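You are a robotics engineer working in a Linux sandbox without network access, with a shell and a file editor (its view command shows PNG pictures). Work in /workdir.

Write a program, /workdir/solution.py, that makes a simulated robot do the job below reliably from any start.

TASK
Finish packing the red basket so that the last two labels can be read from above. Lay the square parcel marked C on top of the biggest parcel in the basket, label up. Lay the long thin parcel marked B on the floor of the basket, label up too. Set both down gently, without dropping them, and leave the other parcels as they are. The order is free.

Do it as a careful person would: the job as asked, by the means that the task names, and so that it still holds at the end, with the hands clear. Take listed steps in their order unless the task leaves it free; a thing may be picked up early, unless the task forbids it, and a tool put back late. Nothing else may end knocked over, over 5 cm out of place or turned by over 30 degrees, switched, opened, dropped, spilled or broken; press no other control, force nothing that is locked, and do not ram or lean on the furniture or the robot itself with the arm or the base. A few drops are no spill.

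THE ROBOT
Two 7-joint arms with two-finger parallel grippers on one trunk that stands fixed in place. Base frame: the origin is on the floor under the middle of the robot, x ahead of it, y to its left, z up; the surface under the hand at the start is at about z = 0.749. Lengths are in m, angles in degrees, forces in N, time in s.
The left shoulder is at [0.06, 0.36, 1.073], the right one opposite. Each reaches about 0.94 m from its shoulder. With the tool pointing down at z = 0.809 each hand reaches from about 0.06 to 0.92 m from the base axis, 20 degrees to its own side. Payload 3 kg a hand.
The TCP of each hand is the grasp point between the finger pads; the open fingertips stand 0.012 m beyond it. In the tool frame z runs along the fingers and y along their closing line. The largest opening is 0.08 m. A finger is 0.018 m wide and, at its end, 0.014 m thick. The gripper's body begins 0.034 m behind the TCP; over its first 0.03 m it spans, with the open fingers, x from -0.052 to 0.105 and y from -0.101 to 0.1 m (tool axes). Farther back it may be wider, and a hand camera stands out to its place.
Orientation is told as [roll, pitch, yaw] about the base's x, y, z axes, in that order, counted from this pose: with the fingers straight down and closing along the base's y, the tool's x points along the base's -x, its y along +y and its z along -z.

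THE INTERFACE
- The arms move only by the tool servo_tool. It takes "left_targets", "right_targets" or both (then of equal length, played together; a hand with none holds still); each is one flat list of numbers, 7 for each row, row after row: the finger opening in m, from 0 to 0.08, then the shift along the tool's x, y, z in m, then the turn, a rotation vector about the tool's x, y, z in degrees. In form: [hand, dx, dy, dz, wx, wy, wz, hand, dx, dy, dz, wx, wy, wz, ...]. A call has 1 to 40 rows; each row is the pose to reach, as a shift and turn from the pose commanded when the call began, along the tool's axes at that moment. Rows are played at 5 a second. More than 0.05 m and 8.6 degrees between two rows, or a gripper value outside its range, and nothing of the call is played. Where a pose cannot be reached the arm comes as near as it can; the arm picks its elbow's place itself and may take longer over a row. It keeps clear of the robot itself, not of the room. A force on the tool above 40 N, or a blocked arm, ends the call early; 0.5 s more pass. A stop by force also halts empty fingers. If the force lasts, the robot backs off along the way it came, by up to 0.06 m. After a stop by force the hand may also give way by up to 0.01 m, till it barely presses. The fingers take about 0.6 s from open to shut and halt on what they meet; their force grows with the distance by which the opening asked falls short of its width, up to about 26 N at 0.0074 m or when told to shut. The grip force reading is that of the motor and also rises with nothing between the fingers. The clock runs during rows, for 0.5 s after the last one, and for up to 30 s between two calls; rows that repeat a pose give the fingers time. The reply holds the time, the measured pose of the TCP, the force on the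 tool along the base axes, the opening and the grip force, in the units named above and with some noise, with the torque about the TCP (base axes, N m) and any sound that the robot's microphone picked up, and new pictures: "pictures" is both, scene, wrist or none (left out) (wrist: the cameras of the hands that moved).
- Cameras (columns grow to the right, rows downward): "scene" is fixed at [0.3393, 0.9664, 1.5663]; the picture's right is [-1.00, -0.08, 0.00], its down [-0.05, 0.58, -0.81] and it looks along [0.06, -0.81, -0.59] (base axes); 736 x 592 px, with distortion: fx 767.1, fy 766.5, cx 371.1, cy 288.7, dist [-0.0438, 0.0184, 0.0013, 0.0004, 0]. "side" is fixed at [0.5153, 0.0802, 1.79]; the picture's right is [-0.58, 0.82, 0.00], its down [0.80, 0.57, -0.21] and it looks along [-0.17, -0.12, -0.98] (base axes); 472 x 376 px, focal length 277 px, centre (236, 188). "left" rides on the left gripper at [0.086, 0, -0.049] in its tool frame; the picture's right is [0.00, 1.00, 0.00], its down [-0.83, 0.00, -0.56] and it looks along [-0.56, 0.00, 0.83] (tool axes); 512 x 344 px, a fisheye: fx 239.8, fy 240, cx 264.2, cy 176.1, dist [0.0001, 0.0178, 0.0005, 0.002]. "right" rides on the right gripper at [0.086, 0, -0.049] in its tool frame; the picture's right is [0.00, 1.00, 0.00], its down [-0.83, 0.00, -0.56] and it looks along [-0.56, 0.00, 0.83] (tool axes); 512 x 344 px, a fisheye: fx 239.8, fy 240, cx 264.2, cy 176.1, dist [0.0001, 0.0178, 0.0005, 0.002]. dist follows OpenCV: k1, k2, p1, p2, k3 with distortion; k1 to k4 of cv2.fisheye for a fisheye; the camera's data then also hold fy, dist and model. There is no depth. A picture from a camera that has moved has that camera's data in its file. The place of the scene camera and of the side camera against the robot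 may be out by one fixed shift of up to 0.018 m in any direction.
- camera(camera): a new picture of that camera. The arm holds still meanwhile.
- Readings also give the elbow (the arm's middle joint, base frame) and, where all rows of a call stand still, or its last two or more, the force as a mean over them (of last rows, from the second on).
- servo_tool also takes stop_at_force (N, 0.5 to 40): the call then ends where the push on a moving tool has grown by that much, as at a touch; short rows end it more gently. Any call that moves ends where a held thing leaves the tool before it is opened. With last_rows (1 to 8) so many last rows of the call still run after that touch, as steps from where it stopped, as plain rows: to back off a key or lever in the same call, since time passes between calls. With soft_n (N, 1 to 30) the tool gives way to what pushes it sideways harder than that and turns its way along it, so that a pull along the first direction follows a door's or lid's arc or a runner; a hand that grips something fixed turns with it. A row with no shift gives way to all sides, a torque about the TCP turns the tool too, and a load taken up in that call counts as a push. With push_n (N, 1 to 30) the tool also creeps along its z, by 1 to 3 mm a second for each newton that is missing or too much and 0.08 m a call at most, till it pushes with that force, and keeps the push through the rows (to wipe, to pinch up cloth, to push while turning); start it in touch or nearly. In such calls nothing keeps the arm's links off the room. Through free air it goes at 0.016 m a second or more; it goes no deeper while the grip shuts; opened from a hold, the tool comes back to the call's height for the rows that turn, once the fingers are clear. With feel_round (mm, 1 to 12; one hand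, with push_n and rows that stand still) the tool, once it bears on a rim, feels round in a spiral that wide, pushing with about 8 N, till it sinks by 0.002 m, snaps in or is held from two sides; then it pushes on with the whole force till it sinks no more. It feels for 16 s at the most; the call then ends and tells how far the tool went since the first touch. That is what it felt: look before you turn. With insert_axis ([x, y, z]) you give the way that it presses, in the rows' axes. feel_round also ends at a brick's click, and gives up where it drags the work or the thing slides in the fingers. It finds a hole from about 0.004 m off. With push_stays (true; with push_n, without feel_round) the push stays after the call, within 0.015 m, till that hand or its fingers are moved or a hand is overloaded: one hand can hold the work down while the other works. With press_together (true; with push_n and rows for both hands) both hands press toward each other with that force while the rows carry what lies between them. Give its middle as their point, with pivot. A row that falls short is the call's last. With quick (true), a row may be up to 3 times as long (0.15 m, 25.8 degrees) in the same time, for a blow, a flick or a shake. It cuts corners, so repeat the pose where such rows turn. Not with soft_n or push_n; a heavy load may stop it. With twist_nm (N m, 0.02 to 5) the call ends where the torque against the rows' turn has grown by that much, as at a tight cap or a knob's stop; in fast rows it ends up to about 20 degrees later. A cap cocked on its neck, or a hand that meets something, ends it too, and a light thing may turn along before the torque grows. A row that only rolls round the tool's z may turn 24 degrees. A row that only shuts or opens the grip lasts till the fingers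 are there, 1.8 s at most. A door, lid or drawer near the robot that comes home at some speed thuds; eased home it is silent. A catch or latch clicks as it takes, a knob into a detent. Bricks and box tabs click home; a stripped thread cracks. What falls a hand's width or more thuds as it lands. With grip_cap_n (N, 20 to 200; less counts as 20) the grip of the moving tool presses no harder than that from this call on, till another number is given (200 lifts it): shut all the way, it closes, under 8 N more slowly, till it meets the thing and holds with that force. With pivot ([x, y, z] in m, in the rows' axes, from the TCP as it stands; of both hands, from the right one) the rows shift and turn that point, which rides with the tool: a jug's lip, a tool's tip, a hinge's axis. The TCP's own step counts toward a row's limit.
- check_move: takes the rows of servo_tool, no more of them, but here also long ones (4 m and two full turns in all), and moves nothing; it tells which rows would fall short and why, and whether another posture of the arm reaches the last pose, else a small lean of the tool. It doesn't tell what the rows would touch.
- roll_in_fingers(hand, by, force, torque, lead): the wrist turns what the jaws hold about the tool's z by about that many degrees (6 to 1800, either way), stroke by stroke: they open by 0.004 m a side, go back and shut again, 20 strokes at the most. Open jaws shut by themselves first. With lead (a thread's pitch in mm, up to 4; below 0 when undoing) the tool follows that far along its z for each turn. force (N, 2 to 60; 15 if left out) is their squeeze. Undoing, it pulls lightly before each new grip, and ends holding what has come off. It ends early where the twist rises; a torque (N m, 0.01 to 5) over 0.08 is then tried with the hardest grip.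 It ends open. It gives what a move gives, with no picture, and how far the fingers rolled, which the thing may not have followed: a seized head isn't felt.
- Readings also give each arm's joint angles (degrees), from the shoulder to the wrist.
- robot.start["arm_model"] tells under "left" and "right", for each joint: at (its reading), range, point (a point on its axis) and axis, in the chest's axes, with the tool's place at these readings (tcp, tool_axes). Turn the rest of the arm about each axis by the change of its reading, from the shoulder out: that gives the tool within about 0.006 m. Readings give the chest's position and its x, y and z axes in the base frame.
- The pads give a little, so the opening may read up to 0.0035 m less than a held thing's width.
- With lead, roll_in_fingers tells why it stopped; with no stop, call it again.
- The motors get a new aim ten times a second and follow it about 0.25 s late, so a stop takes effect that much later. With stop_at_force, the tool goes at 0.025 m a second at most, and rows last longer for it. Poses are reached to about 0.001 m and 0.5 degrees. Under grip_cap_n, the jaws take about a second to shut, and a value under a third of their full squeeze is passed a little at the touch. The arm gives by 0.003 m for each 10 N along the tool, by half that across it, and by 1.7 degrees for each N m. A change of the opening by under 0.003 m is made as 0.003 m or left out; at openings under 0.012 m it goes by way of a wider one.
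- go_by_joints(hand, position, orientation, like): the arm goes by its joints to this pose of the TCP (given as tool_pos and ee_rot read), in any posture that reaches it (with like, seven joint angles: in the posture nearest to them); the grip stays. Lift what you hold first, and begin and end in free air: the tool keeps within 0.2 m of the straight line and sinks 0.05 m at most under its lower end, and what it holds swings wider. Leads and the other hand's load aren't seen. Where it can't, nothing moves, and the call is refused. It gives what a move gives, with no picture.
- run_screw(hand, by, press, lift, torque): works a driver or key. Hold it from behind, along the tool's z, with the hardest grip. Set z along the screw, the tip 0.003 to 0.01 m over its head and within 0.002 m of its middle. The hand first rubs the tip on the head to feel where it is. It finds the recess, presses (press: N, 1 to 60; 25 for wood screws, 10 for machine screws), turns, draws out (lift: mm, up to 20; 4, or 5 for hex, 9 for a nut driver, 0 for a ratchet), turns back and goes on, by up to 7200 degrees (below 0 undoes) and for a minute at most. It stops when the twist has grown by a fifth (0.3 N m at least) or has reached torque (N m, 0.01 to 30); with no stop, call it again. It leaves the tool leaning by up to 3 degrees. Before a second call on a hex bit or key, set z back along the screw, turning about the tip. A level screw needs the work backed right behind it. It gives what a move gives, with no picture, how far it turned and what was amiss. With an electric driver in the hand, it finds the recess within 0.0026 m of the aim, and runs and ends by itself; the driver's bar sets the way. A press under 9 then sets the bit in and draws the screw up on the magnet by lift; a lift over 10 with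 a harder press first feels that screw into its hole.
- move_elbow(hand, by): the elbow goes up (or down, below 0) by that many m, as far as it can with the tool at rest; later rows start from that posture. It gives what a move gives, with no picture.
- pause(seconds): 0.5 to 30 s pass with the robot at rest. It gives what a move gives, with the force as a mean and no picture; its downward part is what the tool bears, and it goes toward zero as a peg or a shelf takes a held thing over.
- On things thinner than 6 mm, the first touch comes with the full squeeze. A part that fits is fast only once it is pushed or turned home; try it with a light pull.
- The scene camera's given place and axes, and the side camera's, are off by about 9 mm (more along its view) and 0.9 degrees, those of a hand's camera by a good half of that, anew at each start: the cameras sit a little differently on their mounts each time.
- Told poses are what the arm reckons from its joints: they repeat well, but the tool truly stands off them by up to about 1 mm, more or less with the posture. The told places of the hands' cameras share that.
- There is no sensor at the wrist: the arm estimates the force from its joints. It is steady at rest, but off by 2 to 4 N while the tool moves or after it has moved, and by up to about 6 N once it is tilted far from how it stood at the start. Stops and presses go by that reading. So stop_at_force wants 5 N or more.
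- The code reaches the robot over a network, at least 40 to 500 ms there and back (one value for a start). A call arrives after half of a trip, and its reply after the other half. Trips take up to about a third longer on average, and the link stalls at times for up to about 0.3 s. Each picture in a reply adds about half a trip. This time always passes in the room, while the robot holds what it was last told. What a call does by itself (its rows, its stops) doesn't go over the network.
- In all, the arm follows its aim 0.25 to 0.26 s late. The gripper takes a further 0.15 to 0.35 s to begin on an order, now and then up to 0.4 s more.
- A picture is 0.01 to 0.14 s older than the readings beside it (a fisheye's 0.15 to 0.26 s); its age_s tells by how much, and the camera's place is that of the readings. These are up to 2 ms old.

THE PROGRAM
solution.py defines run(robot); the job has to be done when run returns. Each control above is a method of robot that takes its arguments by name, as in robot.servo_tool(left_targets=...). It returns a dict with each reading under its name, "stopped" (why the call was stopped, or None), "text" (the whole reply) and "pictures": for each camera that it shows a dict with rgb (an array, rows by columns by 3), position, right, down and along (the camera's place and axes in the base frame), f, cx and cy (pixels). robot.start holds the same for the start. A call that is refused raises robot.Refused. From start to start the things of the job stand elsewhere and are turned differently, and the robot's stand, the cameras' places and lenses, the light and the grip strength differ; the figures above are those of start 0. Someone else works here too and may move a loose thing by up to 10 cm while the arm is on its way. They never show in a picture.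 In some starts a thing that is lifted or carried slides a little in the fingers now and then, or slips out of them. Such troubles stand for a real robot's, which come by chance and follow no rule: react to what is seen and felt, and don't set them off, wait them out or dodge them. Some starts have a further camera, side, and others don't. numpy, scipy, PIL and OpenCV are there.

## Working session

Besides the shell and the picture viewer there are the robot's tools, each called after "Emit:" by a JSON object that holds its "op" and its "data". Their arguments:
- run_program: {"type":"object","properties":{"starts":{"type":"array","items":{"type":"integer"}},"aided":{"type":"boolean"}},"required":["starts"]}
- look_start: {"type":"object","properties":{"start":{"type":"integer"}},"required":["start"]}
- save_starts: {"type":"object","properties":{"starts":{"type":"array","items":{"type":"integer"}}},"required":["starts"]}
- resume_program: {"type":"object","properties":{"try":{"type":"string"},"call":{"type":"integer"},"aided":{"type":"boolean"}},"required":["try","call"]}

Start 0 reads:
time_s: 0.0
left_tool_pos: [0.5589, 0.2067, 1.0445]
left_ee_rot: [0.0, 0.0, -0.1]
left_wrist_force: [0.0, 0.0, 0.0]
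left_wrist_torque: [0.0, 0.0, 0.0]
left_grip_width: 0.0801
left_finger_force: 0.1
left_joint angles: [11.1, -2.8, 5.9, 126.0, 0.3, 56.8, 16.7]
left_elbow: [0.1238, 0.339, 1.3931]
right_tool_pos: [0.5947, -0.2566, 1.1163]
right_ee_rot: [0.0, 0.0, 0.0]
right_wrist_force: [0.0, 0.0, 0.0]
right_wrist_torque: [0.0, 0.0, 0.0]
right_grip_width: 0.0801
right_finger_force: 0.0
right_joint angles: [6.1, -2.2, 4.7, 114.4, 0.2, 67.8, 10.8]
right_elbow: [0.1288, -0.346, 1.3919]
chest position: [-0.0, 0.0001, 1.0731]
chest axes: [[1.0, -0.0005, 0.0], [0.0005, 1.0, 0.0], [0.0, 0.0, 1.0]]
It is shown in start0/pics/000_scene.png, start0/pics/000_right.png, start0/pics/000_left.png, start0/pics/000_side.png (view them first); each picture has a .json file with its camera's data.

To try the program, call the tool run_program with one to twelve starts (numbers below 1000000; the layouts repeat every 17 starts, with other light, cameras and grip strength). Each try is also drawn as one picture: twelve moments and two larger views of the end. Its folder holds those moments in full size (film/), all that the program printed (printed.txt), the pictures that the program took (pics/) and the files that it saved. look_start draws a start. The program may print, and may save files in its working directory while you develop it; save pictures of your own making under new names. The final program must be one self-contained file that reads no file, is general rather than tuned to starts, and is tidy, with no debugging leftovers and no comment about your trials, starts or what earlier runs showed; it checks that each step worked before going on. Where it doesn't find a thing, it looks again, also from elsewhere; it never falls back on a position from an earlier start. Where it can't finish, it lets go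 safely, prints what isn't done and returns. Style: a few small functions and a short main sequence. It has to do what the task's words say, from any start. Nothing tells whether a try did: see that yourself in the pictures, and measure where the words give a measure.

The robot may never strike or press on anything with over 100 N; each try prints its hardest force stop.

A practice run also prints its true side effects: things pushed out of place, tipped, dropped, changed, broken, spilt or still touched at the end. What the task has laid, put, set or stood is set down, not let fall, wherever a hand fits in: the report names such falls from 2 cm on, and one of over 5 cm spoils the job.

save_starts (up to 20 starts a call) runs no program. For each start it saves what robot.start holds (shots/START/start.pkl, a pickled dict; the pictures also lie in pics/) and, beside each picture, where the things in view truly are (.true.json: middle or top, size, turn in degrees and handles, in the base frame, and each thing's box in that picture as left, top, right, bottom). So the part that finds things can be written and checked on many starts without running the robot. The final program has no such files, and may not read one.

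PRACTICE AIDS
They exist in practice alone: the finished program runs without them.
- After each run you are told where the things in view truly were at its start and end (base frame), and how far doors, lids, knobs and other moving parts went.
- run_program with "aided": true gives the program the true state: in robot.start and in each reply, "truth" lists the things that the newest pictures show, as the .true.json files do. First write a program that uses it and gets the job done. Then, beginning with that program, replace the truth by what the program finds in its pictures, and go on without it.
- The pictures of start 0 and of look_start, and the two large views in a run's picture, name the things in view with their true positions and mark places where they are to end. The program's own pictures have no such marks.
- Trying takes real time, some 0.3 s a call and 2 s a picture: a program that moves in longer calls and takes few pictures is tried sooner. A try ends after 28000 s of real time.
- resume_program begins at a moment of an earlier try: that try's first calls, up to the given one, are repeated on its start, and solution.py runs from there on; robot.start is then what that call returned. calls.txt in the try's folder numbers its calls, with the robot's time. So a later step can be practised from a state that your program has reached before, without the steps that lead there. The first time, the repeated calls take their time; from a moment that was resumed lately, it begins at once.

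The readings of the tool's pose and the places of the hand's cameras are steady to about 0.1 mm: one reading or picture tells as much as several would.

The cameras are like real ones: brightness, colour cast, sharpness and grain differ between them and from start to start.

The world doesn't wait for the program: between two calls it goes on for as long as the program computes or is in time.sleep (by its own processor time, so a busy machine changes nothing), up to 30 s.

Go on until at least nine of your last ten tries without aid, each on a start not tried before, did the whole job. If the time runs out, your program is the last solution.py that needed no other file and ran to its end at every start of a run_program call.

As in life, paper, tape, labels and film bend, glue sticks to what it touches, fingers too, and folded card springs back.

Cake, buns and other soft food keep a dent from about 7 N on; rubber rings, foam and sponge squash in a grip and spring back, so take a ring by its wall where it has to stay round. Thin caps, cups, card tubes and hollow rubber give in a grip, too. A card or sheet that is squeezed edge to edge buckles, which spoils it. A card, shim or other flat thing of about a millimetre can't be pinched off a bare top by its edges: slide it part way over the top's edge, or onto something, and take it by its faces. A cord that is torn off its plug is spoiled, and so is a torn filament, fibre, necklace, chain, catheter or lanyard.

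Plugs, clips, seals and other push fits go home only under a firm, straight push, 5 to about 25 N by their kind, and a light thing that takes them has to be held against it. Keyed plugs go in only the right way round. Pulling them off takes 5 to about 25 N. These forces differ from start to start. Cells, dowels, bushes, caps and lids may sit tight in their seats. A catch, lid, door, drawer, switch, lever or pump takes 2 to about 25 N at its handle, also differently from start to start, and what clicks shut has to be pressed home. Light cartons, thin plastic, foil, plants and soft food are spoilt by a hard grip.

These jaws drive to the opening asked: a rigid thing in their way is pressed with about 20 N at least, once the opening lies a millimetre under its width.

```bash
cd /workdir; ls -laR . | head -50; for f in start0/pics/*.json; do echo $f; cat $f; echo; done; nproc; free -g; python3 -c "import cv2, scipy, numpy; print(cv2.__version__, scipy.__version__, numpy.__version__)"; pip list 2>/dev/null
```

```text
.:
total 16
drwxr-xr-x  4 agent agent 4096 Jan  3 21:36 .
drwxr-xr-x 22 root  root  4096 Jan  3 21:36 ..
drwxr-xr-x  2 agent agent 4096 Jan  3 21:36 pics
drwxr-xr-x  3 agent agent 4096 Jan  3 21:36 start0

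./pics:
total 8
drwxr-xr-x 2 agent agent 4096 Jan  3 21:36 .
drwxr-xr-x 4 agent agent 4096 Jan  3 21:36 ..

./start0:
total 12
drwxr-xr-x 3 agent agent 4096 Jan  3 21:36 .
drwxr-xr-x 4 agent agent 4096 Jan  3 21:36 ..
drwxr-xr-x 2 agent agent 4096 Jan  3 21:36 pics

./start0/pics:
total 1304
drwxr-xr-x 2 agent agent   4096 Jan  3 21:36 .
drwxr-xr-x 3 agent agent   4096 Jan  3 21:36 ..
-rw-r--r-- 1 agent agent    267 Jan  1  1970 000_left.json
-rw-r--r-- 1 agent agent 251921 Jan  1  1970 000_left.png
-rw-r--r-- 1 agent agent    272 Jan  1  1970 000_right.json
-rw-r--r-- 1 agent agent 245411 Jan  1  1970 000_right.png
-rw-r--r-- 1 agent agent    277 Jan  1  1970 000_scene.json
-rw-r--r-- 1 agent agent 543349 Jan  1  1970 000_scene.png
-rw-r--r-- 1 agent agent    195 Jan  1  1970 000_side.json
-rw-r--r-- 1 agent agent 264973 Jan  1  1970 000_side.png
start0/pics/000_left.json
{"position": [0.473, 0.2071, 1.0931], "right": [0.0025, 1.0, 0.0003], "down": [0.8264, -0.0022, 0.563], "along": [0.563, -0.0011, -0.8264], "f": 239.8, "cx": 264.2, "cy": 176.1, "fy": 240.0, "dist": [0.0001, 0.0178, 0.0005, 0.002], "model": "fisheye", "age_s": 0.208}
start0/pics/000_right.json
{"position": [0.5076, -0.2559, 1.1654], "right": [0.0007, 1.0, -0.0009], "down": [0.8268, -0.0001, 0.5626], "along": [0.5626, -0.0011, -0.8268], "f": 239.8, "cx": 264.2, "cy": 176.1, "fy": 240.0, "dist": [0.0001, 0.0178, 0.0005, 0.002], "model": "fisheye", "age_s": 0.192}
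start0/pics/000_scene.json
{"position": [0.3393, 0.9664, 1.5663], "right": [-0.9968, -0.0795, 0.0], "down": [-0.0466, 0.5843, -0.8102], "along": [0.0644, -0.8076, -0.5862], "f": 767.1, "cx": 371.1, "cy": 288.7, "fy": 766.5, "dist": [-0.0438, 0.0184, 0.0013, 0.0004, 0], "model": "radial", "age_s": 0.046}
start0/pics/000_side.json
{"position": [0.5153, 0.0802, 1.79], "right": [-0.5786, 0.8156, 0.0], "down": [0.7976, 0.5659, -0.2088], "along": [-0.1703, -0.1208, -0.978], "f": 276.8, "cx": 236.0, "cy": 188.0, "age_s": 0.013}
2
               total        used        free      shared  buff/cache   available
Mem:               3           0           3           0           0           3
Swap:              0           0           0
4.12.0 1.16.1 2.3.5
```

View /workdir/start0/pics/000_scene.png

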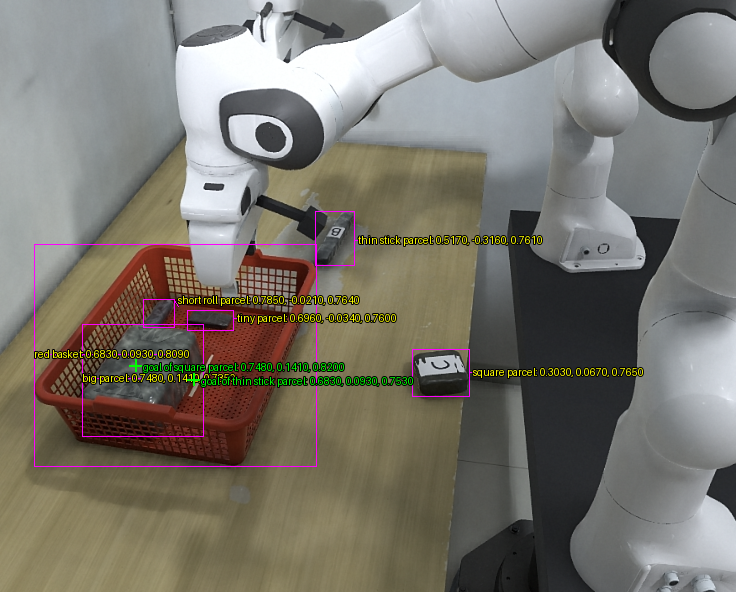

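View /workdir/start0/pics/000_right.png

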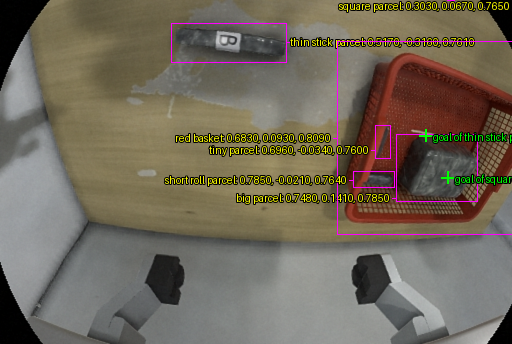

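View /workdir/start0/pics/000_left.png

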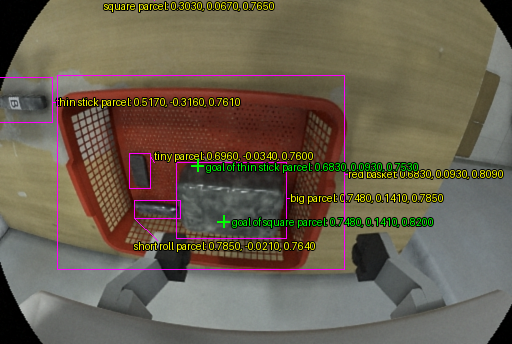

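View /workdir/start0/pics/000_side.png

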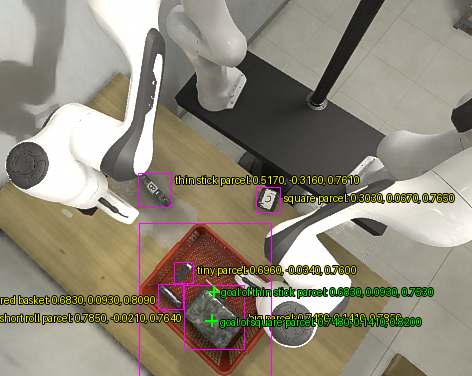

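Emit:
{"op": "save_starts", "data": {"starts": [0,1,2,3,4,5,6,7,8,9,10,11,12,13,14,15,16]}}

```text
shots/0: start.pkl, pics/000_scene.true.json, pics/000_right.true.json, pics/000_left.true.json, pics/000_side.true.json
shots/1: start.pkl, pics/000_scene.true.json, pics/000_right.true.json, pics/000_left.true.json, pics/000_side.true.json
shots/2: start.pkl, pics/000_scene.true.json, pics/000_right.true.json, pics/000_left.true.json, pics/000_side.true.json
shots/3: start.pkl, pics/000_scene.true.json, pics/000_right.true.json, pics/000_left.true.json, pics/000_side.true.json
shots/4: start.pkl, pics/000_scene.true.json, pics/000_right.true.json, pics/000_left.true.json, pics/000_side.true.json
shots/5: start.pkl, pics/000_scene.true.json, pics/000_right.true.json, pics/000_left.true.json, pics/000_side.true.json
shots/6: start.pkl, pics/000_scene.true.json, pics/000_right.true.json, pics/000_left.true.json, pics/000_side.true.json
shots/7: start.pkl, pics/000_scene.true.json, pics/000_right.true.json, pics/000_left.true.json, pics/000_side.true.json
shots/8: start.pkl, pics/000_scene.true.json, pics/000_right.true.json, pics/000_left.true.json, pics/000_side.true.json
shots/9: start.pkl, pics/000_scene.true.json, pics/000_right.true.json, pics/000_left.true.json, pics/000_side.true.json
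shots/10: start.pkl, pics/000_scene.true.json, pics/000_right.true.json, pics/000_left.true.json, pics/000_side.true.json
shots/11: start.pkl, pics/000_scene.true.json, pics/000_right.true.json, pics/000_left.true.json, pics/000_side.true.json
shots/12: start.pkl, pics/000_scene.true.json, pics/000_right.true.json, pics/000_left.true.json, pics/000_side.true.json
shots/13: start.pkl, pics/000_scene.true.json, pics/000_right.true.json, pics/000_left.true.json, pics/000_side.true.json
shots/14: start.pkl, pics/000_scene.true.json, pics/000_right.true.json, pics/000_left.true.json, pics/000_side.true.json
shots/15: start.pkl, pics/000_scene.true.json, pics/000_right.true.json, pics/000_left.true.json, pics/000_side.true.json
shots/16: start.pkl, pics/000_scene.true.json, pics/000_right.true.json, pics/000_left.true.json, pics/000_side.true.json
```

```bash
cd /workdir; ls shots/0 shots/0/pics; cat shots/0/pics/000_scene.true.json; echo; python3 -c "
import pickle
d=pickle.load(open('shots/0/start.pkl','rb'))
for k,v in d.items():
    if k=='pictures':
        for c,p in v.items(): print(c,{a:(b if a!='rgb' else b.shape) for a,b in p.items()})
    else: print(k,repr(v))
"
```

```text
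shots/0:
pics
start.pkl

shots/0/pics:
000_left.json
000_left.png
000_left.true.json
000_right.json
000_right.png
000_right.true.json
000_scene.json
000_scene.png
000_scene.true.json
000_side.json
000_side.png
000_side.true.json
{"time_s": 0.0, "things": [{"name": "square parcel", "centre": [0.303, 0.067, 0.765], "size": [0.077, 0.073, 0.032], "yaw": -167.0, "tilt": 0, "foot_top_z": [0.749, 0.781], "box": [412, 349, 469, 396]}, {"name": "big parcel", "centre": [0.748, 0.141, 0.785], "size": [0.19, 0.126, 0.064], "yaw": -96.0, "tilt": 180, "foot_top_z": [0.753, 0.817], "box": [82, 324, 203, 436]}, {"name": "thin stick parcel", "centre": [0.517, -0.316, 0.761], "size": [0.183, 0.029, 0.024], "yaw": -100.0, "tilt": 0, "foot_top_z": [0.749, 0.773], "box": [315, 211, 354, 265]}, {"name": "red basket", "top": [0.683, 0.093, 0.753], "size": [0.32, 0.244], "yaw": -95.0}, {"name": "red basket", "centre": [0.683, 0.093, 0.809], "size": [0.394, 0.314, 0.12], "yaw": -95.0, "tilt": 0, "foot_top_z": [0.749, 0.869], "box": [34, 244, 316, 466]}, {"name": "tiny parcel", "centre": [0.696, -0.034, 0.76], "size": [0.073, 0.033, 0.014], "yaw": -6.0, "tilt": 180, "foot_top_z": [0.753, 0.767], "box": [187, 310, 233, 330]}, {"name": "short roll parcel", "centre": [0.785, -0.021, 0.764], "size": [0.107, 0.029, 0.022], "yaw": -96.0, "tilt": 180, "foot_top_z": [0.753, 0.775], "box": [143, 299, 174, 327]}]}
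stopped None
text 'time_s: 0.0\nleft_tool_pos: [0.5589, 0.2067, 1.0445]\nleft_ee_rot: [0.0, 0.0, -0.1]\nleft_wrist_force: [0.0, 0.0, 0.0]\nleft_wrist_torque: [0.0, 0.0, 0.0]\nleft_grip_width: 0.0801\nleft_finger_force: 0.1\nleft_joint angles: [11.1, -2.8, 5.9, 126.0, 0.3, 56.8, 16.7]\nleft_elbow: [0.1238, 0.339, 1.3931]\nright_tool_pos: [0.5947, -0.2566, 1.1163]\nright_ee_rot: [0.0, 0.0, 0.0]\nright_wrist_force: [0.0, 0.0, 0.0]\nright_wrist_torque: [0.0, 0.0, 0.0]\nright_grip_width: 0.0801\nright_finger_force: 0.0\nright_joint angles: [6.1, -2.2, 4.7, 114.4, 0.2, 67.8, 10.8]\nright_elbow: [0.1288, -0.346, 1.3919]\nchest position: [-0.0, 0.0001, 1.0731]\nchest axes: [[1.0, -0.0005, 0.0], [0.0005, 1.0, 0.0], [0.0, 0.0, 1.0]]'
time_s 0.0
left_tool_pos [0.5589, 0.2067, 1.0445]
left_ee_rot [0.0, 0.0, -0.1]
left_wrist_force [0.0, 0.0, 0.0]
left_wrist_torque [0.0, 0.0, 0.0]
left_grip_width 0.0801
left_finger_force 0.1
left_joint angles [11.1, -2.8, 5.9, 126.0, 0.3, 56.8, 16.7]
left_elbow [0.1238, 0.339, 1.3931]
right_tool_pos [0.5947, -0.2566, 1.1163]
right_ee_rot [0.0, 0.0, 0.0]
right_wrist_force [0.0, 0.0, 0.0]
right_wrist_torque [0.0, 0.0, 0.0]
right_grip_width 0.0801
right_finger_force 0.0
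right_joint angles [6.1, -2.2, 4.7, 114.4, 0.2, 67.8, 10.8]
right_elbow [0.1288, -0.346, 1.3919]
chest position [-0.0, 0.0001, 1.0731]
chest axes [[1.0, -0.0005, 0.0], [0.0005, 1.0, 0.0], [0.0, 0.0, 1.0]]
scene {'position': array([0.3393, 0.9664, 1.5663]), 'right': array([-0.9968, -0.0795,  0.    ]), 'down': array([-0.0466,  0.5843, -0.8102]), 'along': array([ 0.0644, -0.8076, -0.5862]), 'f': 767.1, 'cx': 371.1, 'cy': 288.7, 'fy': 766.5, 'dist': array([-0.0438,  0.0184,  0.0013,  0.0004,  0.    ]), 'model': 'radial', 'age_s': 0.046, 'rgb': (592, 736, 3)}
right {'position': array([ 0.5076, -0.2559,  1.1654]), 'right': array([ 7.e-04,  1.e+00, -9.e-04]), 'down': array([ 8.268e-01, -1.000e-04,  5.626e-01]), 'along': array([ 0.5626, -0.0011, -0.8268]), 'f': 239.8, 'cx': 264.2, 'cy': 176.1, 'fy': 240.0, 'dist': array([0.0001, 0.0178, 0.0005, 0.002 ]), 'model': 'fisheye', 'age_s': 0.192, 'rgb': (344, 512, 3)}
left {'position': array([0.473 , 0.2071, 1.0931]), 'right': array([2.5e-03, 1.0e+00, 3.0e-04]), 'down': array([ 0.8264, -0.0022,  0.563 ]), 'along': array([ 0.563 , -0.0011, -0.8264]), 'f': 239.8, 'cx': 264.2, 'cy': 176.1, 'fy': 240.0, 'dist': array([0.0001, 0.0178, 0.0005, 0.002 ]), 'model': 'fisheye', 'age_s': 0.208, 'rgb': (344, 512, 3)}
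side {'position': array([0.5153, 0.0802, 1.79  ]), 'right': array([-0.5786,  0.8156,  0.    ]), 'down': array([ 0.7976,  0.5659, -0.2088]), 'along': array([-0.1703, -0.1208, -0.978 ]), 'f': 276.8, 'cx': 236.0, 'cy': 188.0, 'age_s': 0.013, 'rgb': (376, 472, 3)}
arm_model {'left': {'at': [11.09, -2.79, 5.9, 125.95, 0.33, 56.78, 16.7], 'range': [[-164.0, 164.0], [-99.0, 99.0], [-164.0, 164.0], [6.0, 174.0], [-164.0, 164.0], [-33.0, 179.0], [-209.0, 119.0]], 'point': [[0.06, 0.36, 0.0], [0.06, 0.36, 0.0], [0.0449, 0.363, 0.3156], [0.1237, 0.3389, 0.3196], [0.4745, 0.2325, 0.1785], [0.4745, 0.2325, 0.1785], [0.5588, 0.2071, 0.0716]], 'axis': [[0.0, 0.0, -1.0], [0.1923, 0.9813, 0.0], [0.0477, -0.0094, -0.9988], [0.292, 0.9564, 0.005], [-0.8013, 0.2418, 0.5472], [0.289, 0.9573, 0.0002], [-0.0008, 0.0, 1.0]], 'slides': [False, False, False, False, False, False, False], 'tcp': [0.5589, 0.2071, -0.0284], 'tool_axes': [[-1.0, 0.0017, -0.0008], [0.0017, 1.0, 0.0], [0.0008, 0.0, -1.0]]}, 'right': {'at': [6.15, -2.22, 4.75, 114.42, 0.15, 67.82, 10.84], 'range': [[-164.0, 164.0], [-99.0, 99.0], [-164.0, 164.0], [6.0, 174.0], [-164.0, 164.0], [-33.0, 179.0], [-209.0, 119.0]], 'point': [[0.06, -0.36, 0.0], [0.06, -0.36, 0.0], [0.0478, -0.3613, 0.3158], [0.1288, -0.3457, 0.3189], [0.5086, -0.2729, 0.2502], [0.5086, -0.2729, 0.2502], [0.595, -0.2564, 0.1431]], 'axis': [[0.0, 0.0, 1.0], [-0.1071, 0.9942, 0.0], [-0.0385, -0.0041, 0.9993], [-0.189, 0.982, -0.0032], [0.9094, 0.1738, -0.378], [-0.188, 0.9822, -0.0007], [-0.0003, -0.0008, -1.0]], 'slides': [False, False, False, False, False, False, False], 'tcp': [0.5949, -0.2565, 0.0431], 'tool_axes': [[-1.0, 0.0002, 0.0003], [0.0002, 1.0, -0.0008], [-0.0003, -0.0008, -1.0]]}}
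```

```bash
cd /workdir; cat > lst.py <<'E'
import json,glob,pickle,sys
for s in map(int,sys.argv[1:]):
    th={}
    for f in glob.glob(f'shots/{s}/pics/*.true.json'):
        for t in json.load(open(f))['things']:
            if 'centre' in t: th[t['name']]=t
    d=pickle.load(open(f'shots/{s}/start.pkl','rb'))
    print('==',s,d['left_tool_pos'],d['left_ee_rot'],d['right_tool_pos'],d['right_ee_rot'],d['chest position'],list(d['pictures']),d['pictures']['scene']['position'])
    for n in sorted(th):
        t=th[n]; print('   %-20s'%n,t['centre'],t['size'],t['yaw'],t['tilt'],t['foot_top_z'])
E
python3 lst.py $(seq 0 16)
python3 -c "
from PIL import Image
for c,(w,h) in dict(scene=(490,394),left=(512,344),right=(512,344),side=(472,376)).items():
  for k,rg in enumerate([range(0,9),range(9,17)]):
    M=Image.new('RGB',(w*3,h*3))
    for i,s in enumerate(rg):
        im=Image.open(f'shots/{s}/pics/000_{c}.png'); M.paste(im.resize((w,h)),(i%3*w,i//3*h))
    M.save(f'/tmp/m_{c}{k}.png')
"
```

```text
== 0 [0.5589, 0.2067, 1.0445] [0.0, 0.0, -0.1] [0.5947, -0.2566, 1.1163] [0.0, 0.0, 0.0] [-0.0, 0.0001, 1.0731] ['scene', 'right', 'left', 'side'] [0.3393 0.9664 1.5663]
   big parcel           [0.748, 0.141, 0.785] [0.19, 0.126, 0.064] -96.0 180 [0.753, 0.817]
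   red basket           [0.683, 0.093, 0.809] [0.394, 0.314, 0.12] -95.0 0 [0.749, 0.869]
   short roll parcel    [0.785, -0.021, 0.764] [0.107, 0.029, 0.022] -96.0 180 [0.753, 0.775]
   square parcel        [0.303, 0.067, 0.765] [0.077, 0.073, 0.032] -167.0 0 [0.749, 0.781]
   thin stick parcel    [0.517, -0.316, 0.761] [0.183, 0.029, 0.024] -100.0 0 [0.749, 0.773]
   tiny parcel          [0.696, -0.034, 0.76] [0.073, 0.033, 0.014] -6.0 180 [0.753, 0.767]
== 1 [0.5306, 0.3719, 1.0914] [0.0, 0.1, -0.1] [0.6467, -0.1387, 1.0488] [0.0, 0.0, 0.0] [-0.0001, -0.0, 1.073] ['scene', 'right', 'left', 'side'] [0.1805 0.6351 1.4752]
   big parcel           [0.75, 0.156, 0.777] [0.19, 0.126, 0.064] -89.0 180 [0.745, 0.809]
   red basket           [0.691, 0.102, 0.801] [0.394, 0.314, 0.12] -89.0 0 [0.741, 0.861]
   short roll parcel    [0.805, 0.0, 0.756] [0.107, 0.029, 0.022] -90.0 180 [0.745, 0.767]
   square parcel        [0.405, 0.294, 0.757] [0.077, 0.073, 0.032] 7.0 0 [0.741, 0.773]
   thin stick parcel    [0.622, -0.231, 0.753] [0.183, 0.029, 0.024] -22.0 0 [0.741, 0.765]
   tiny parcel          [0.717, -0.023, 0.752] [0.073, 0.033, 0.014] 0.0 180 [0.745, 0.759]
== 2 [0.5732, 0.3289, 1.0538] [0.0, 0.1, -0.1] [0.5385, -0.1797, 1.0862] [0.0, 0.0, 0.0] [-0.0001, -0.0, 1.073] ['scene', 'right', 'left', 'side'] [ 0.7993 -0.5055  1.5009]
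   big parcel           [0.718, 0.141, 0.783] [0.19, 0.126, 0.064] -93.0 180 [0.751, 0.815]
   red basket           [0.656, 0.091, 0.807] [0.394, 0.314, 0.12] -93.0 0 [0.747, 0.867]
   short roll parcel    [0.763, -0.018, 0.762] [0.107, 0.029, 0.022] -93.0 180 [0.751, 0.773]
   square parcel        [0.395, 0.279, 0.763] [0.077, 0.073, 0.032] -70.0 0 [0.747, 0.779]
   thin stick parcel    [0.386, -0.187, 0.759] [0.183, 0.029, 0.024] -81.0 0 [0.747, 0.771]
   tiny parcel          [0.674, -0.036, 0.758] [0.073, 0.033, 0.014] -3.0 180 [0.751, 0.765]
== 3 [0.5303, 0.3568, 1.0396] [0.0, 0.0, 0.0] [0.5341, -0.1337, 1.1023] [0.0, 0.0, 0.0] [0.0001, 0.0, 1.0728] ['scene', 'right', 'left', 'side'] [0.6733 0.6868 1.5829]
   big parcel           [0.711, 0.132, 0.777] [0.19, 0.126, 0.064] -92.0 180 [0.745, 0.809]
   red basket           [0.649, 0.081, 0.801] [0.394, 0.314, 0.12] -92.0 0 [0.741, 0.861]
   short roll parcel    [0.758, -0.027, 0.756] [0.107, 0.029, 0.022] -93.0 180 [0.745, 0.767]
   square parcel        [0.359, 0.469, 0.757] [0.077, 0.073, 0.032] -177.0 0 [0.741, 0.773]
   thin stick parcel    [0.503, -0.157, 0.753] [0.183, 0.029, 0.024] -141.0 0 [0.741, 0.765]
   tiny parcel          [0.669, -0.045, 0.752] [0.073, 0.033, 0.014] -3.0 180 [0.745, 0.759]
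== 4 [0.5412, 0.4136, 1.1368] [0.0, 0.0, 0.0] [0.557, -0.135, 1.1135] [0.0, 0.0, 0.0] [0.0001, 0.0002, 1.0731] ['scene', 'right', 'left', 'side'] [0.7904 0.6112 1.5586]
   big parcel           [0.726, 0.172, 0.788] [0.19, 0.126, 0.064] -94.0 180 [0.756, 0.82]
   red basket           [0.664, 0.122, 0.812] [0.394, 0.314, 0.12] -93.0 0 [0.752, 0.872]
   short roll parcel    [0.77, 0.012, 0.767] [0.107, 0.029, 0.022] -94.0 180 [0.756, 0.778]
   square parcel        [0.402, 0.299, 0.768] [0.077, 0.073, 0.032] 27.0 0 [0.752, 0.784]
   thin stick parcel    [0.363, -0.246, 0.764] [0.183, 0.029, 0.024] -98.0 0 [0.752, 0.776]
   tiny parcel          [0.681, -0.005, 0.763] [0.073, 0.033, 0.014] -4.0 180 [0.756, 0.77]
== 5 [0.3332, 0.0428, 1.1173] [0.0, 0.0, 0.0] [0.4399, -0.3635, 1.0593] [0.0, 0.0, 0.0] [-0.0, -0.0001, 1.073] ['scene', 'right', 'left', 'side'] [ 0.6595 -0.66    1.6476]
   big parcel           [0.727, 0.041, 0.778] [0.19, 0.126, 0.064] -98.0 180 [0.746, 0.81]
   square parcel        [0.432, 0.032, 0.758] [0.077, 0.073, 0.032] 132.0 0 [0.742, 0.774]
   thin stick parcel    [0.334, -0.498, 0.754] [0.183, 0.029, 0.024] -136.0 0 [0.742, 0.766]
   tiny parcel          [0.667, -0.131, 0.753] [0.073, 0.033, 0.014] -9.0 180 [0.746, 0.76]
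== 6 [0.6074, 0.2618, 1.0689] [0.0, 0.0, -0.1] [0.5803, -0.2459, 1.0531] [0.0, 0.0, -0.1] [0.0003, 0.0002, 1.073] ['scene', 'right', 'left', 'side'] [0.2887 1.3045 2.0002]
   big parcel           [0.737, 0.111, 0.791] [0.19, 0.126, 0.064] -88.0 180 [0.759, 0.823]
   red basket           [0.679, 0.055, 0.815] [0.394, 0.314, 0.12] -87.0 0 [0.755, 0.875]
   short roll parcel    [0.796, -0.044, 0.77] [0.107, 0.029, 0.022] -88.0 180 [0.759, 0.781]
   square parcel        [0.316, 0.335, 0.771] [0.077, 0.073, 0.032] 49.0 0 [0.755, 0.787]
   thin stick parcel    [0.396, -0.405, 0.767] [0.183, 0.029, 0.024] -163.0 0 [0.755, 0.779]
   tiny parcel          [0.709, -0.069, 0.766] [0.073, 0.033, 0.014] 2.0 180 [0.759, 0.773]
== 7 [0.5451, 0.4212, 1.1264] [0.0, 0.0, 0.0] [0.6595, -0.1607, 1.0651] [0.0, 0.0, 0.0] [-0.0, -0.0003, 1.0729] ['scene', 'right', 'left', 'side'] [0.1809 0.8812 1.4114]
   big parcel           [0.778, 0.059, 0.779] [0.19, 0.126, 0.064] -97.0 180 [0.747, 0.811]
   red basket           [0.712, 0.013, 0.803] [0.394, 0.314, 0.12] -97.0 0 [0.743, 0.863]
   short roll parcel    [0.811, -0.103, 0.758] [0.107, 0.029, 0.022] -97.0 180 [0.747, 0.769]
   square parcel        [0.483, 0.341, 0.759] [0.077, 0.073, 0.032] 50.0 0 [0.743, 0.775]
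   thin stick parcel    [0.332, -0.037, 0.755] [0.183, 0.029, 0.024] -105.0 0 [0.743, 0.767]
   tiny parcel          [0.721, -0.114, 0.754] [0.073, 0.033, 0.014] -7.0 180 [0.747, 0.761]
== 8 [0.6207, 0.2886, 1.1015] [0.0, 0.0, 0.0] [0.5965, -0.2433, 1.1487] [0.0, 0.1, -0.1] [0.0, -0.0, 1.0731] ['scene', 'right', 'left', 'side'] [0.3405 0.7077 1.3944]
   big parcel           [0.695, 0.148, 0.784] [0.19, 0.126, 0.064] -95.0 180 [0.752, 0.816]
   red basket           [0.631, 0.099, 0.808] [0.394, 0.314, 0.12] -94.0 0 [0.748, 0.868]
   square parcel        [0.331, 0.158, 0.764] [0.077, 0.073, 0.032] 42.0 0 [0.748, 0.78]
   thin stick parcel    [0.461, -0.235, 0.76] [0.183, 0.029, 0.024] -11.0 0 [0.748, 0.772]
   tiny parcel          [0.646, -0.028, 0.759] [0.073, 0.033, 0.014] -5.0 180 [0.752, 0.766]
== 9 [0.521, 0.1723, 1.1247] [0.0, 0.1, -0.1] [0.4821, -0.2209, 1.1356] [0.0, 0.0, 0.0] [-0.0001, 0.0001, 1.0728] ['scene', 'right', 'left', 'side'] [0.5178 0.6334 1.3919]
   big parcel           [0.715, 0.152, 0.777] [0.19, 0.126, 0.064] -95.0 180 [0.745, 0.809]
   red basket           [0.652, 0.104, 0.801] [0.394, 0.314, 0.12] -94.0 0 [0.741, 0.861]
   square parcel        [0.393, -0.042, 0.757] [0.077, 0.073, 0.032] -115.0 0 [0.741, 0.773]
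   thin stick parcel    [0.324, -0.422, 0.753] [0.183, 0.029, 0.024] 63.0 0 [0.741, 0.765]
   tiny parcel          [0.666, -0.023, 0.752] [0.073, 0.033, 0.014] -5.0 180 [0.745, 0.759]
== 10 [0.5721, 0.2339, 1.1073] [0.0, 0.0, 0.0] [0.5833, -0.1887, 1.1407] [0.0, 0.0, 0.0] [-0.0003, 0.0, 1.0732] ['scene', 'right', 'left', 'side'] [ 0.6644 -0.6151  1.6207]
   big parcel           [0.712, 0.137, 0.79] [0.19, 0.126, 0.064] -93.0 180 [0.758, 0.822]
   red basket           [0.65, 0.086, 0.814] [0.394, 0.314, 0.12] -93.0 0 [0.754, 0.874]
   short roll parcel    [0.758, -0.023, 0.769] [0.107, 0.029, 0.022] -93.0 180 [0.758, 0.78]
   square parcel        [0.275, 0.22, 0.77] [0.077, 0.073, 0.032] -17.0 0 [0.754, 0.786]
   thin stick parcel    [0.359, -0.368, 0.766] [0.183, 0.029, 0.024] -19.0 0 [0.754, 0.778]
   tiny parcel          [0.669, -0.04, 0.765] [0.073, 0.033, 0.014] -3.0 180 [0.758, 0.772]
== 11 [0.6006, 0.147, 1.1472] [0.0, 0.0, 0.0] [0.5312, -0.2985, 1.1384] [0.0, 0.0, 0.0] [-0.0, -0.0001, 1.073] ['scene', 'right', 'left', 'side'] [ 0.1429 -0.7435  1.4236]
   big parcel           [0.757, -0.015, 0.79] [0.19, 0.126, 0.064] -85.0 180 [0.758, 0.822]
   red basket           [0.703, -0.074, 0.814] [0.394, 0.314, 0.12] -85.0 0 [0.754, 0.874]
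   square parcel        [0.323, 0.131, 0.77] [0.077, 0.073, 0.032] -55.0 0 [0.754, 0.786]
   thin stick parcel    [0.378, -0.261, 0.766] [0.183, 0.029, 0.024] 118.0 0 [0.754, 0.778]
   tiny parcel          [0.739, -0.196, 0.765] [0.073, 0.033, 0.014] 5.0 180 [0.758, 0.772]
== 12 [0.5534, 0.2328, 1.0893] [0.0, 0.0, 0.1] [0.6389, -0.2569, 1.1236] [0.0, 0.1, 0.0] [0.0, -0.0, 1.073] ['scene', 'right', 'left', 'side'] [ 0.7295 -0.6788  1.4993]
   big parcel           [0.747, 0.094, 0.79] [0.19, 0.126, 0.064] -93.0 180 [0.758, 0.822]
   red basket           [0.684, 0.044, 0.814] [0.394, 0.314, 0.12] -93.0 0 [0.754, 0.874]
   short roll parcel    [0.791, -0.066, 0.769] [0.107, 0.029, 0.022] -94.0 180 [0.758, 0.78]
   square parcel        [0.307, 0.216, 0.77] [0.077, 0.073, 0.032] 69.0 0 [0.754, 0.786]
   thin stick parcel    [0.331, -0.271, 0.766] [0.183, 0.029, 0.024] -96.0 0 [0.754, 0.778]
   tiny parcel          [0.702, -0.083, 0.765] [0.073, 0.033, 0.014] -4.0 180 [0.758, 0.772]
== 13 [0.5912, 0.3124, 1.1041] [0.0, 0.0, -0.1] [0.4948, -0.2449, 1.1203] [0.0, 0.0, -0.1] [-0.0, 0.0001, 1.0731] ['scene', 'right', 'left', 'side'] [0.2315 0.7466 1.3879]
   big parcel           [0.723, 0.093, 0.789] [0.19, 0.126, 0.064] -97.0 180 [0.757, 0.821]
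   red basket           [0.657, 0.047, 0.813] [0.394, 0.314, 0.12] -96.0 0 [0.753, 0.873]
   square parcel        [0.339, 0.099, 0.769] [0.077, 0.073, 0.032] -174.0 0 [0.753, 0.785]
   thin stick parcel    [0.524, -0.194, 0.765] [0.183, 0.029, 0.024] -16.0 0 [0.753, 0.777]
   tiny parcel          [0.667, -0.081, 0.764] [0.073, 0.033, 0.014] -7.0 180 [0.757, 0.771]
== 14 [0.5627, 0.2021, 1.0999] [0.0, 0.0, 0.0] [0.5543, -0.2338, 1.1357] [0.0, 0.0, 0.0] [0.0001, -0.0001, 1.073] ['scene', 'right', 'left', 'side'] [0.4226 1.0257 2.0991]
   big parcel           [0.74, 0.073, 0.777] [0.19, 0.126, 0.064] -98.0 180 [0.745, 0.809]
   red basket           [0.673, 0.028, 0.801] [0.394, 0.314, 0.12] -98.0 0 [0.741, 0.861]
   square parcel        [0.381, 0.153, 0.757] [0.077, 0.073, 0.032] -75.0 0 [0.741, 0.773]
   thin stick parcel    [0.439, -0.214, 0.753] [0.183, 0.029, 0.024] -91.0 0 [0.741, 0.765]
   tiny parcel          [0.681, -0.099, 0.752] [0.073, 0.033, 0.014] -8.0 180 [0.745, 0.759]
== 15 [0.4762, 0.2647, 1.1148] [0.0, 0.0, 0.0] [0.5261, -0.2372, 1.0611] [0.1, 0.0, -0.1] [0.0001, -0.0001, 1.0731] ['scene', 'right', 'left', 'side'] [ 0.7574 -0.5882  1.528 ]
   big parcel           [0.774, 0.117, 0.788] [0.19, 0.126, 0.064] -97.0 180 [0.756, 0.82]
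   red basket           [0.708, 0.072, 0.812] [0.394, 0.314, 0.12] -97.0 0 [0.752, 0.872]
   short roll parcel    [0.807, -0.045, 0.767] [0.107, 0.029, 0.022] -98.0 180 [0.756, 0.778]
   square parcel        [0.466, 0.136, 0.768] [0.077, 0.073, 0.032] 12.0 0 [0.752, 0.784]
   thin stick parcel    [0.308, -0.193, 0.764] [0.183, 0.029, 0.024] -73.0 0 [0.752, 0.776]
   tiny parcel          [0.717, -0.056, 0.763] [0.073, 0.033, 0.014] -8.0 180 [0.756, 0.77]
== 16 [0.5533, 0.3177, 1.0567] [0.0, 0.0, 0.0] [0.5697, -0.1092, 1.1353] [0.0, 0.0, 0.0] [-0.0, 0.0001, 1.0731] ['scene', 'right', 'left', 'side'] [0.1836 0.6738 1.3648]
   big parcel           [0.71, 0.204, 0.788] [0.19, 0.126, 0.064] -89.0 180 [0.756, 0.82]
   red basket           [0.652, 0.149, 0.812] [0.394, 0.314, 0.12] -88.0 0 [0.752, 0.872]
   short roll parcel    [0.767, 0.048, 0.767] [0.107, 0.029, 0.022] -89.0 180 [0.756, 0.778]
   square parcel        [0.407, 0.284, 0.768] [0.077, 0.073, 0.032] -112.0 0 [0.752, 0.784]
   thin stick parcel    [0.489, -0.352, 0.764] [0.183, 0.029, 0.024] 173.0 0 [0.752, 0.776]
   tiny parcel          [0.68, 0.024, 0.763] [0.073, 0.033, 0.014] 1.0 180 [0.756, 0.77]
```

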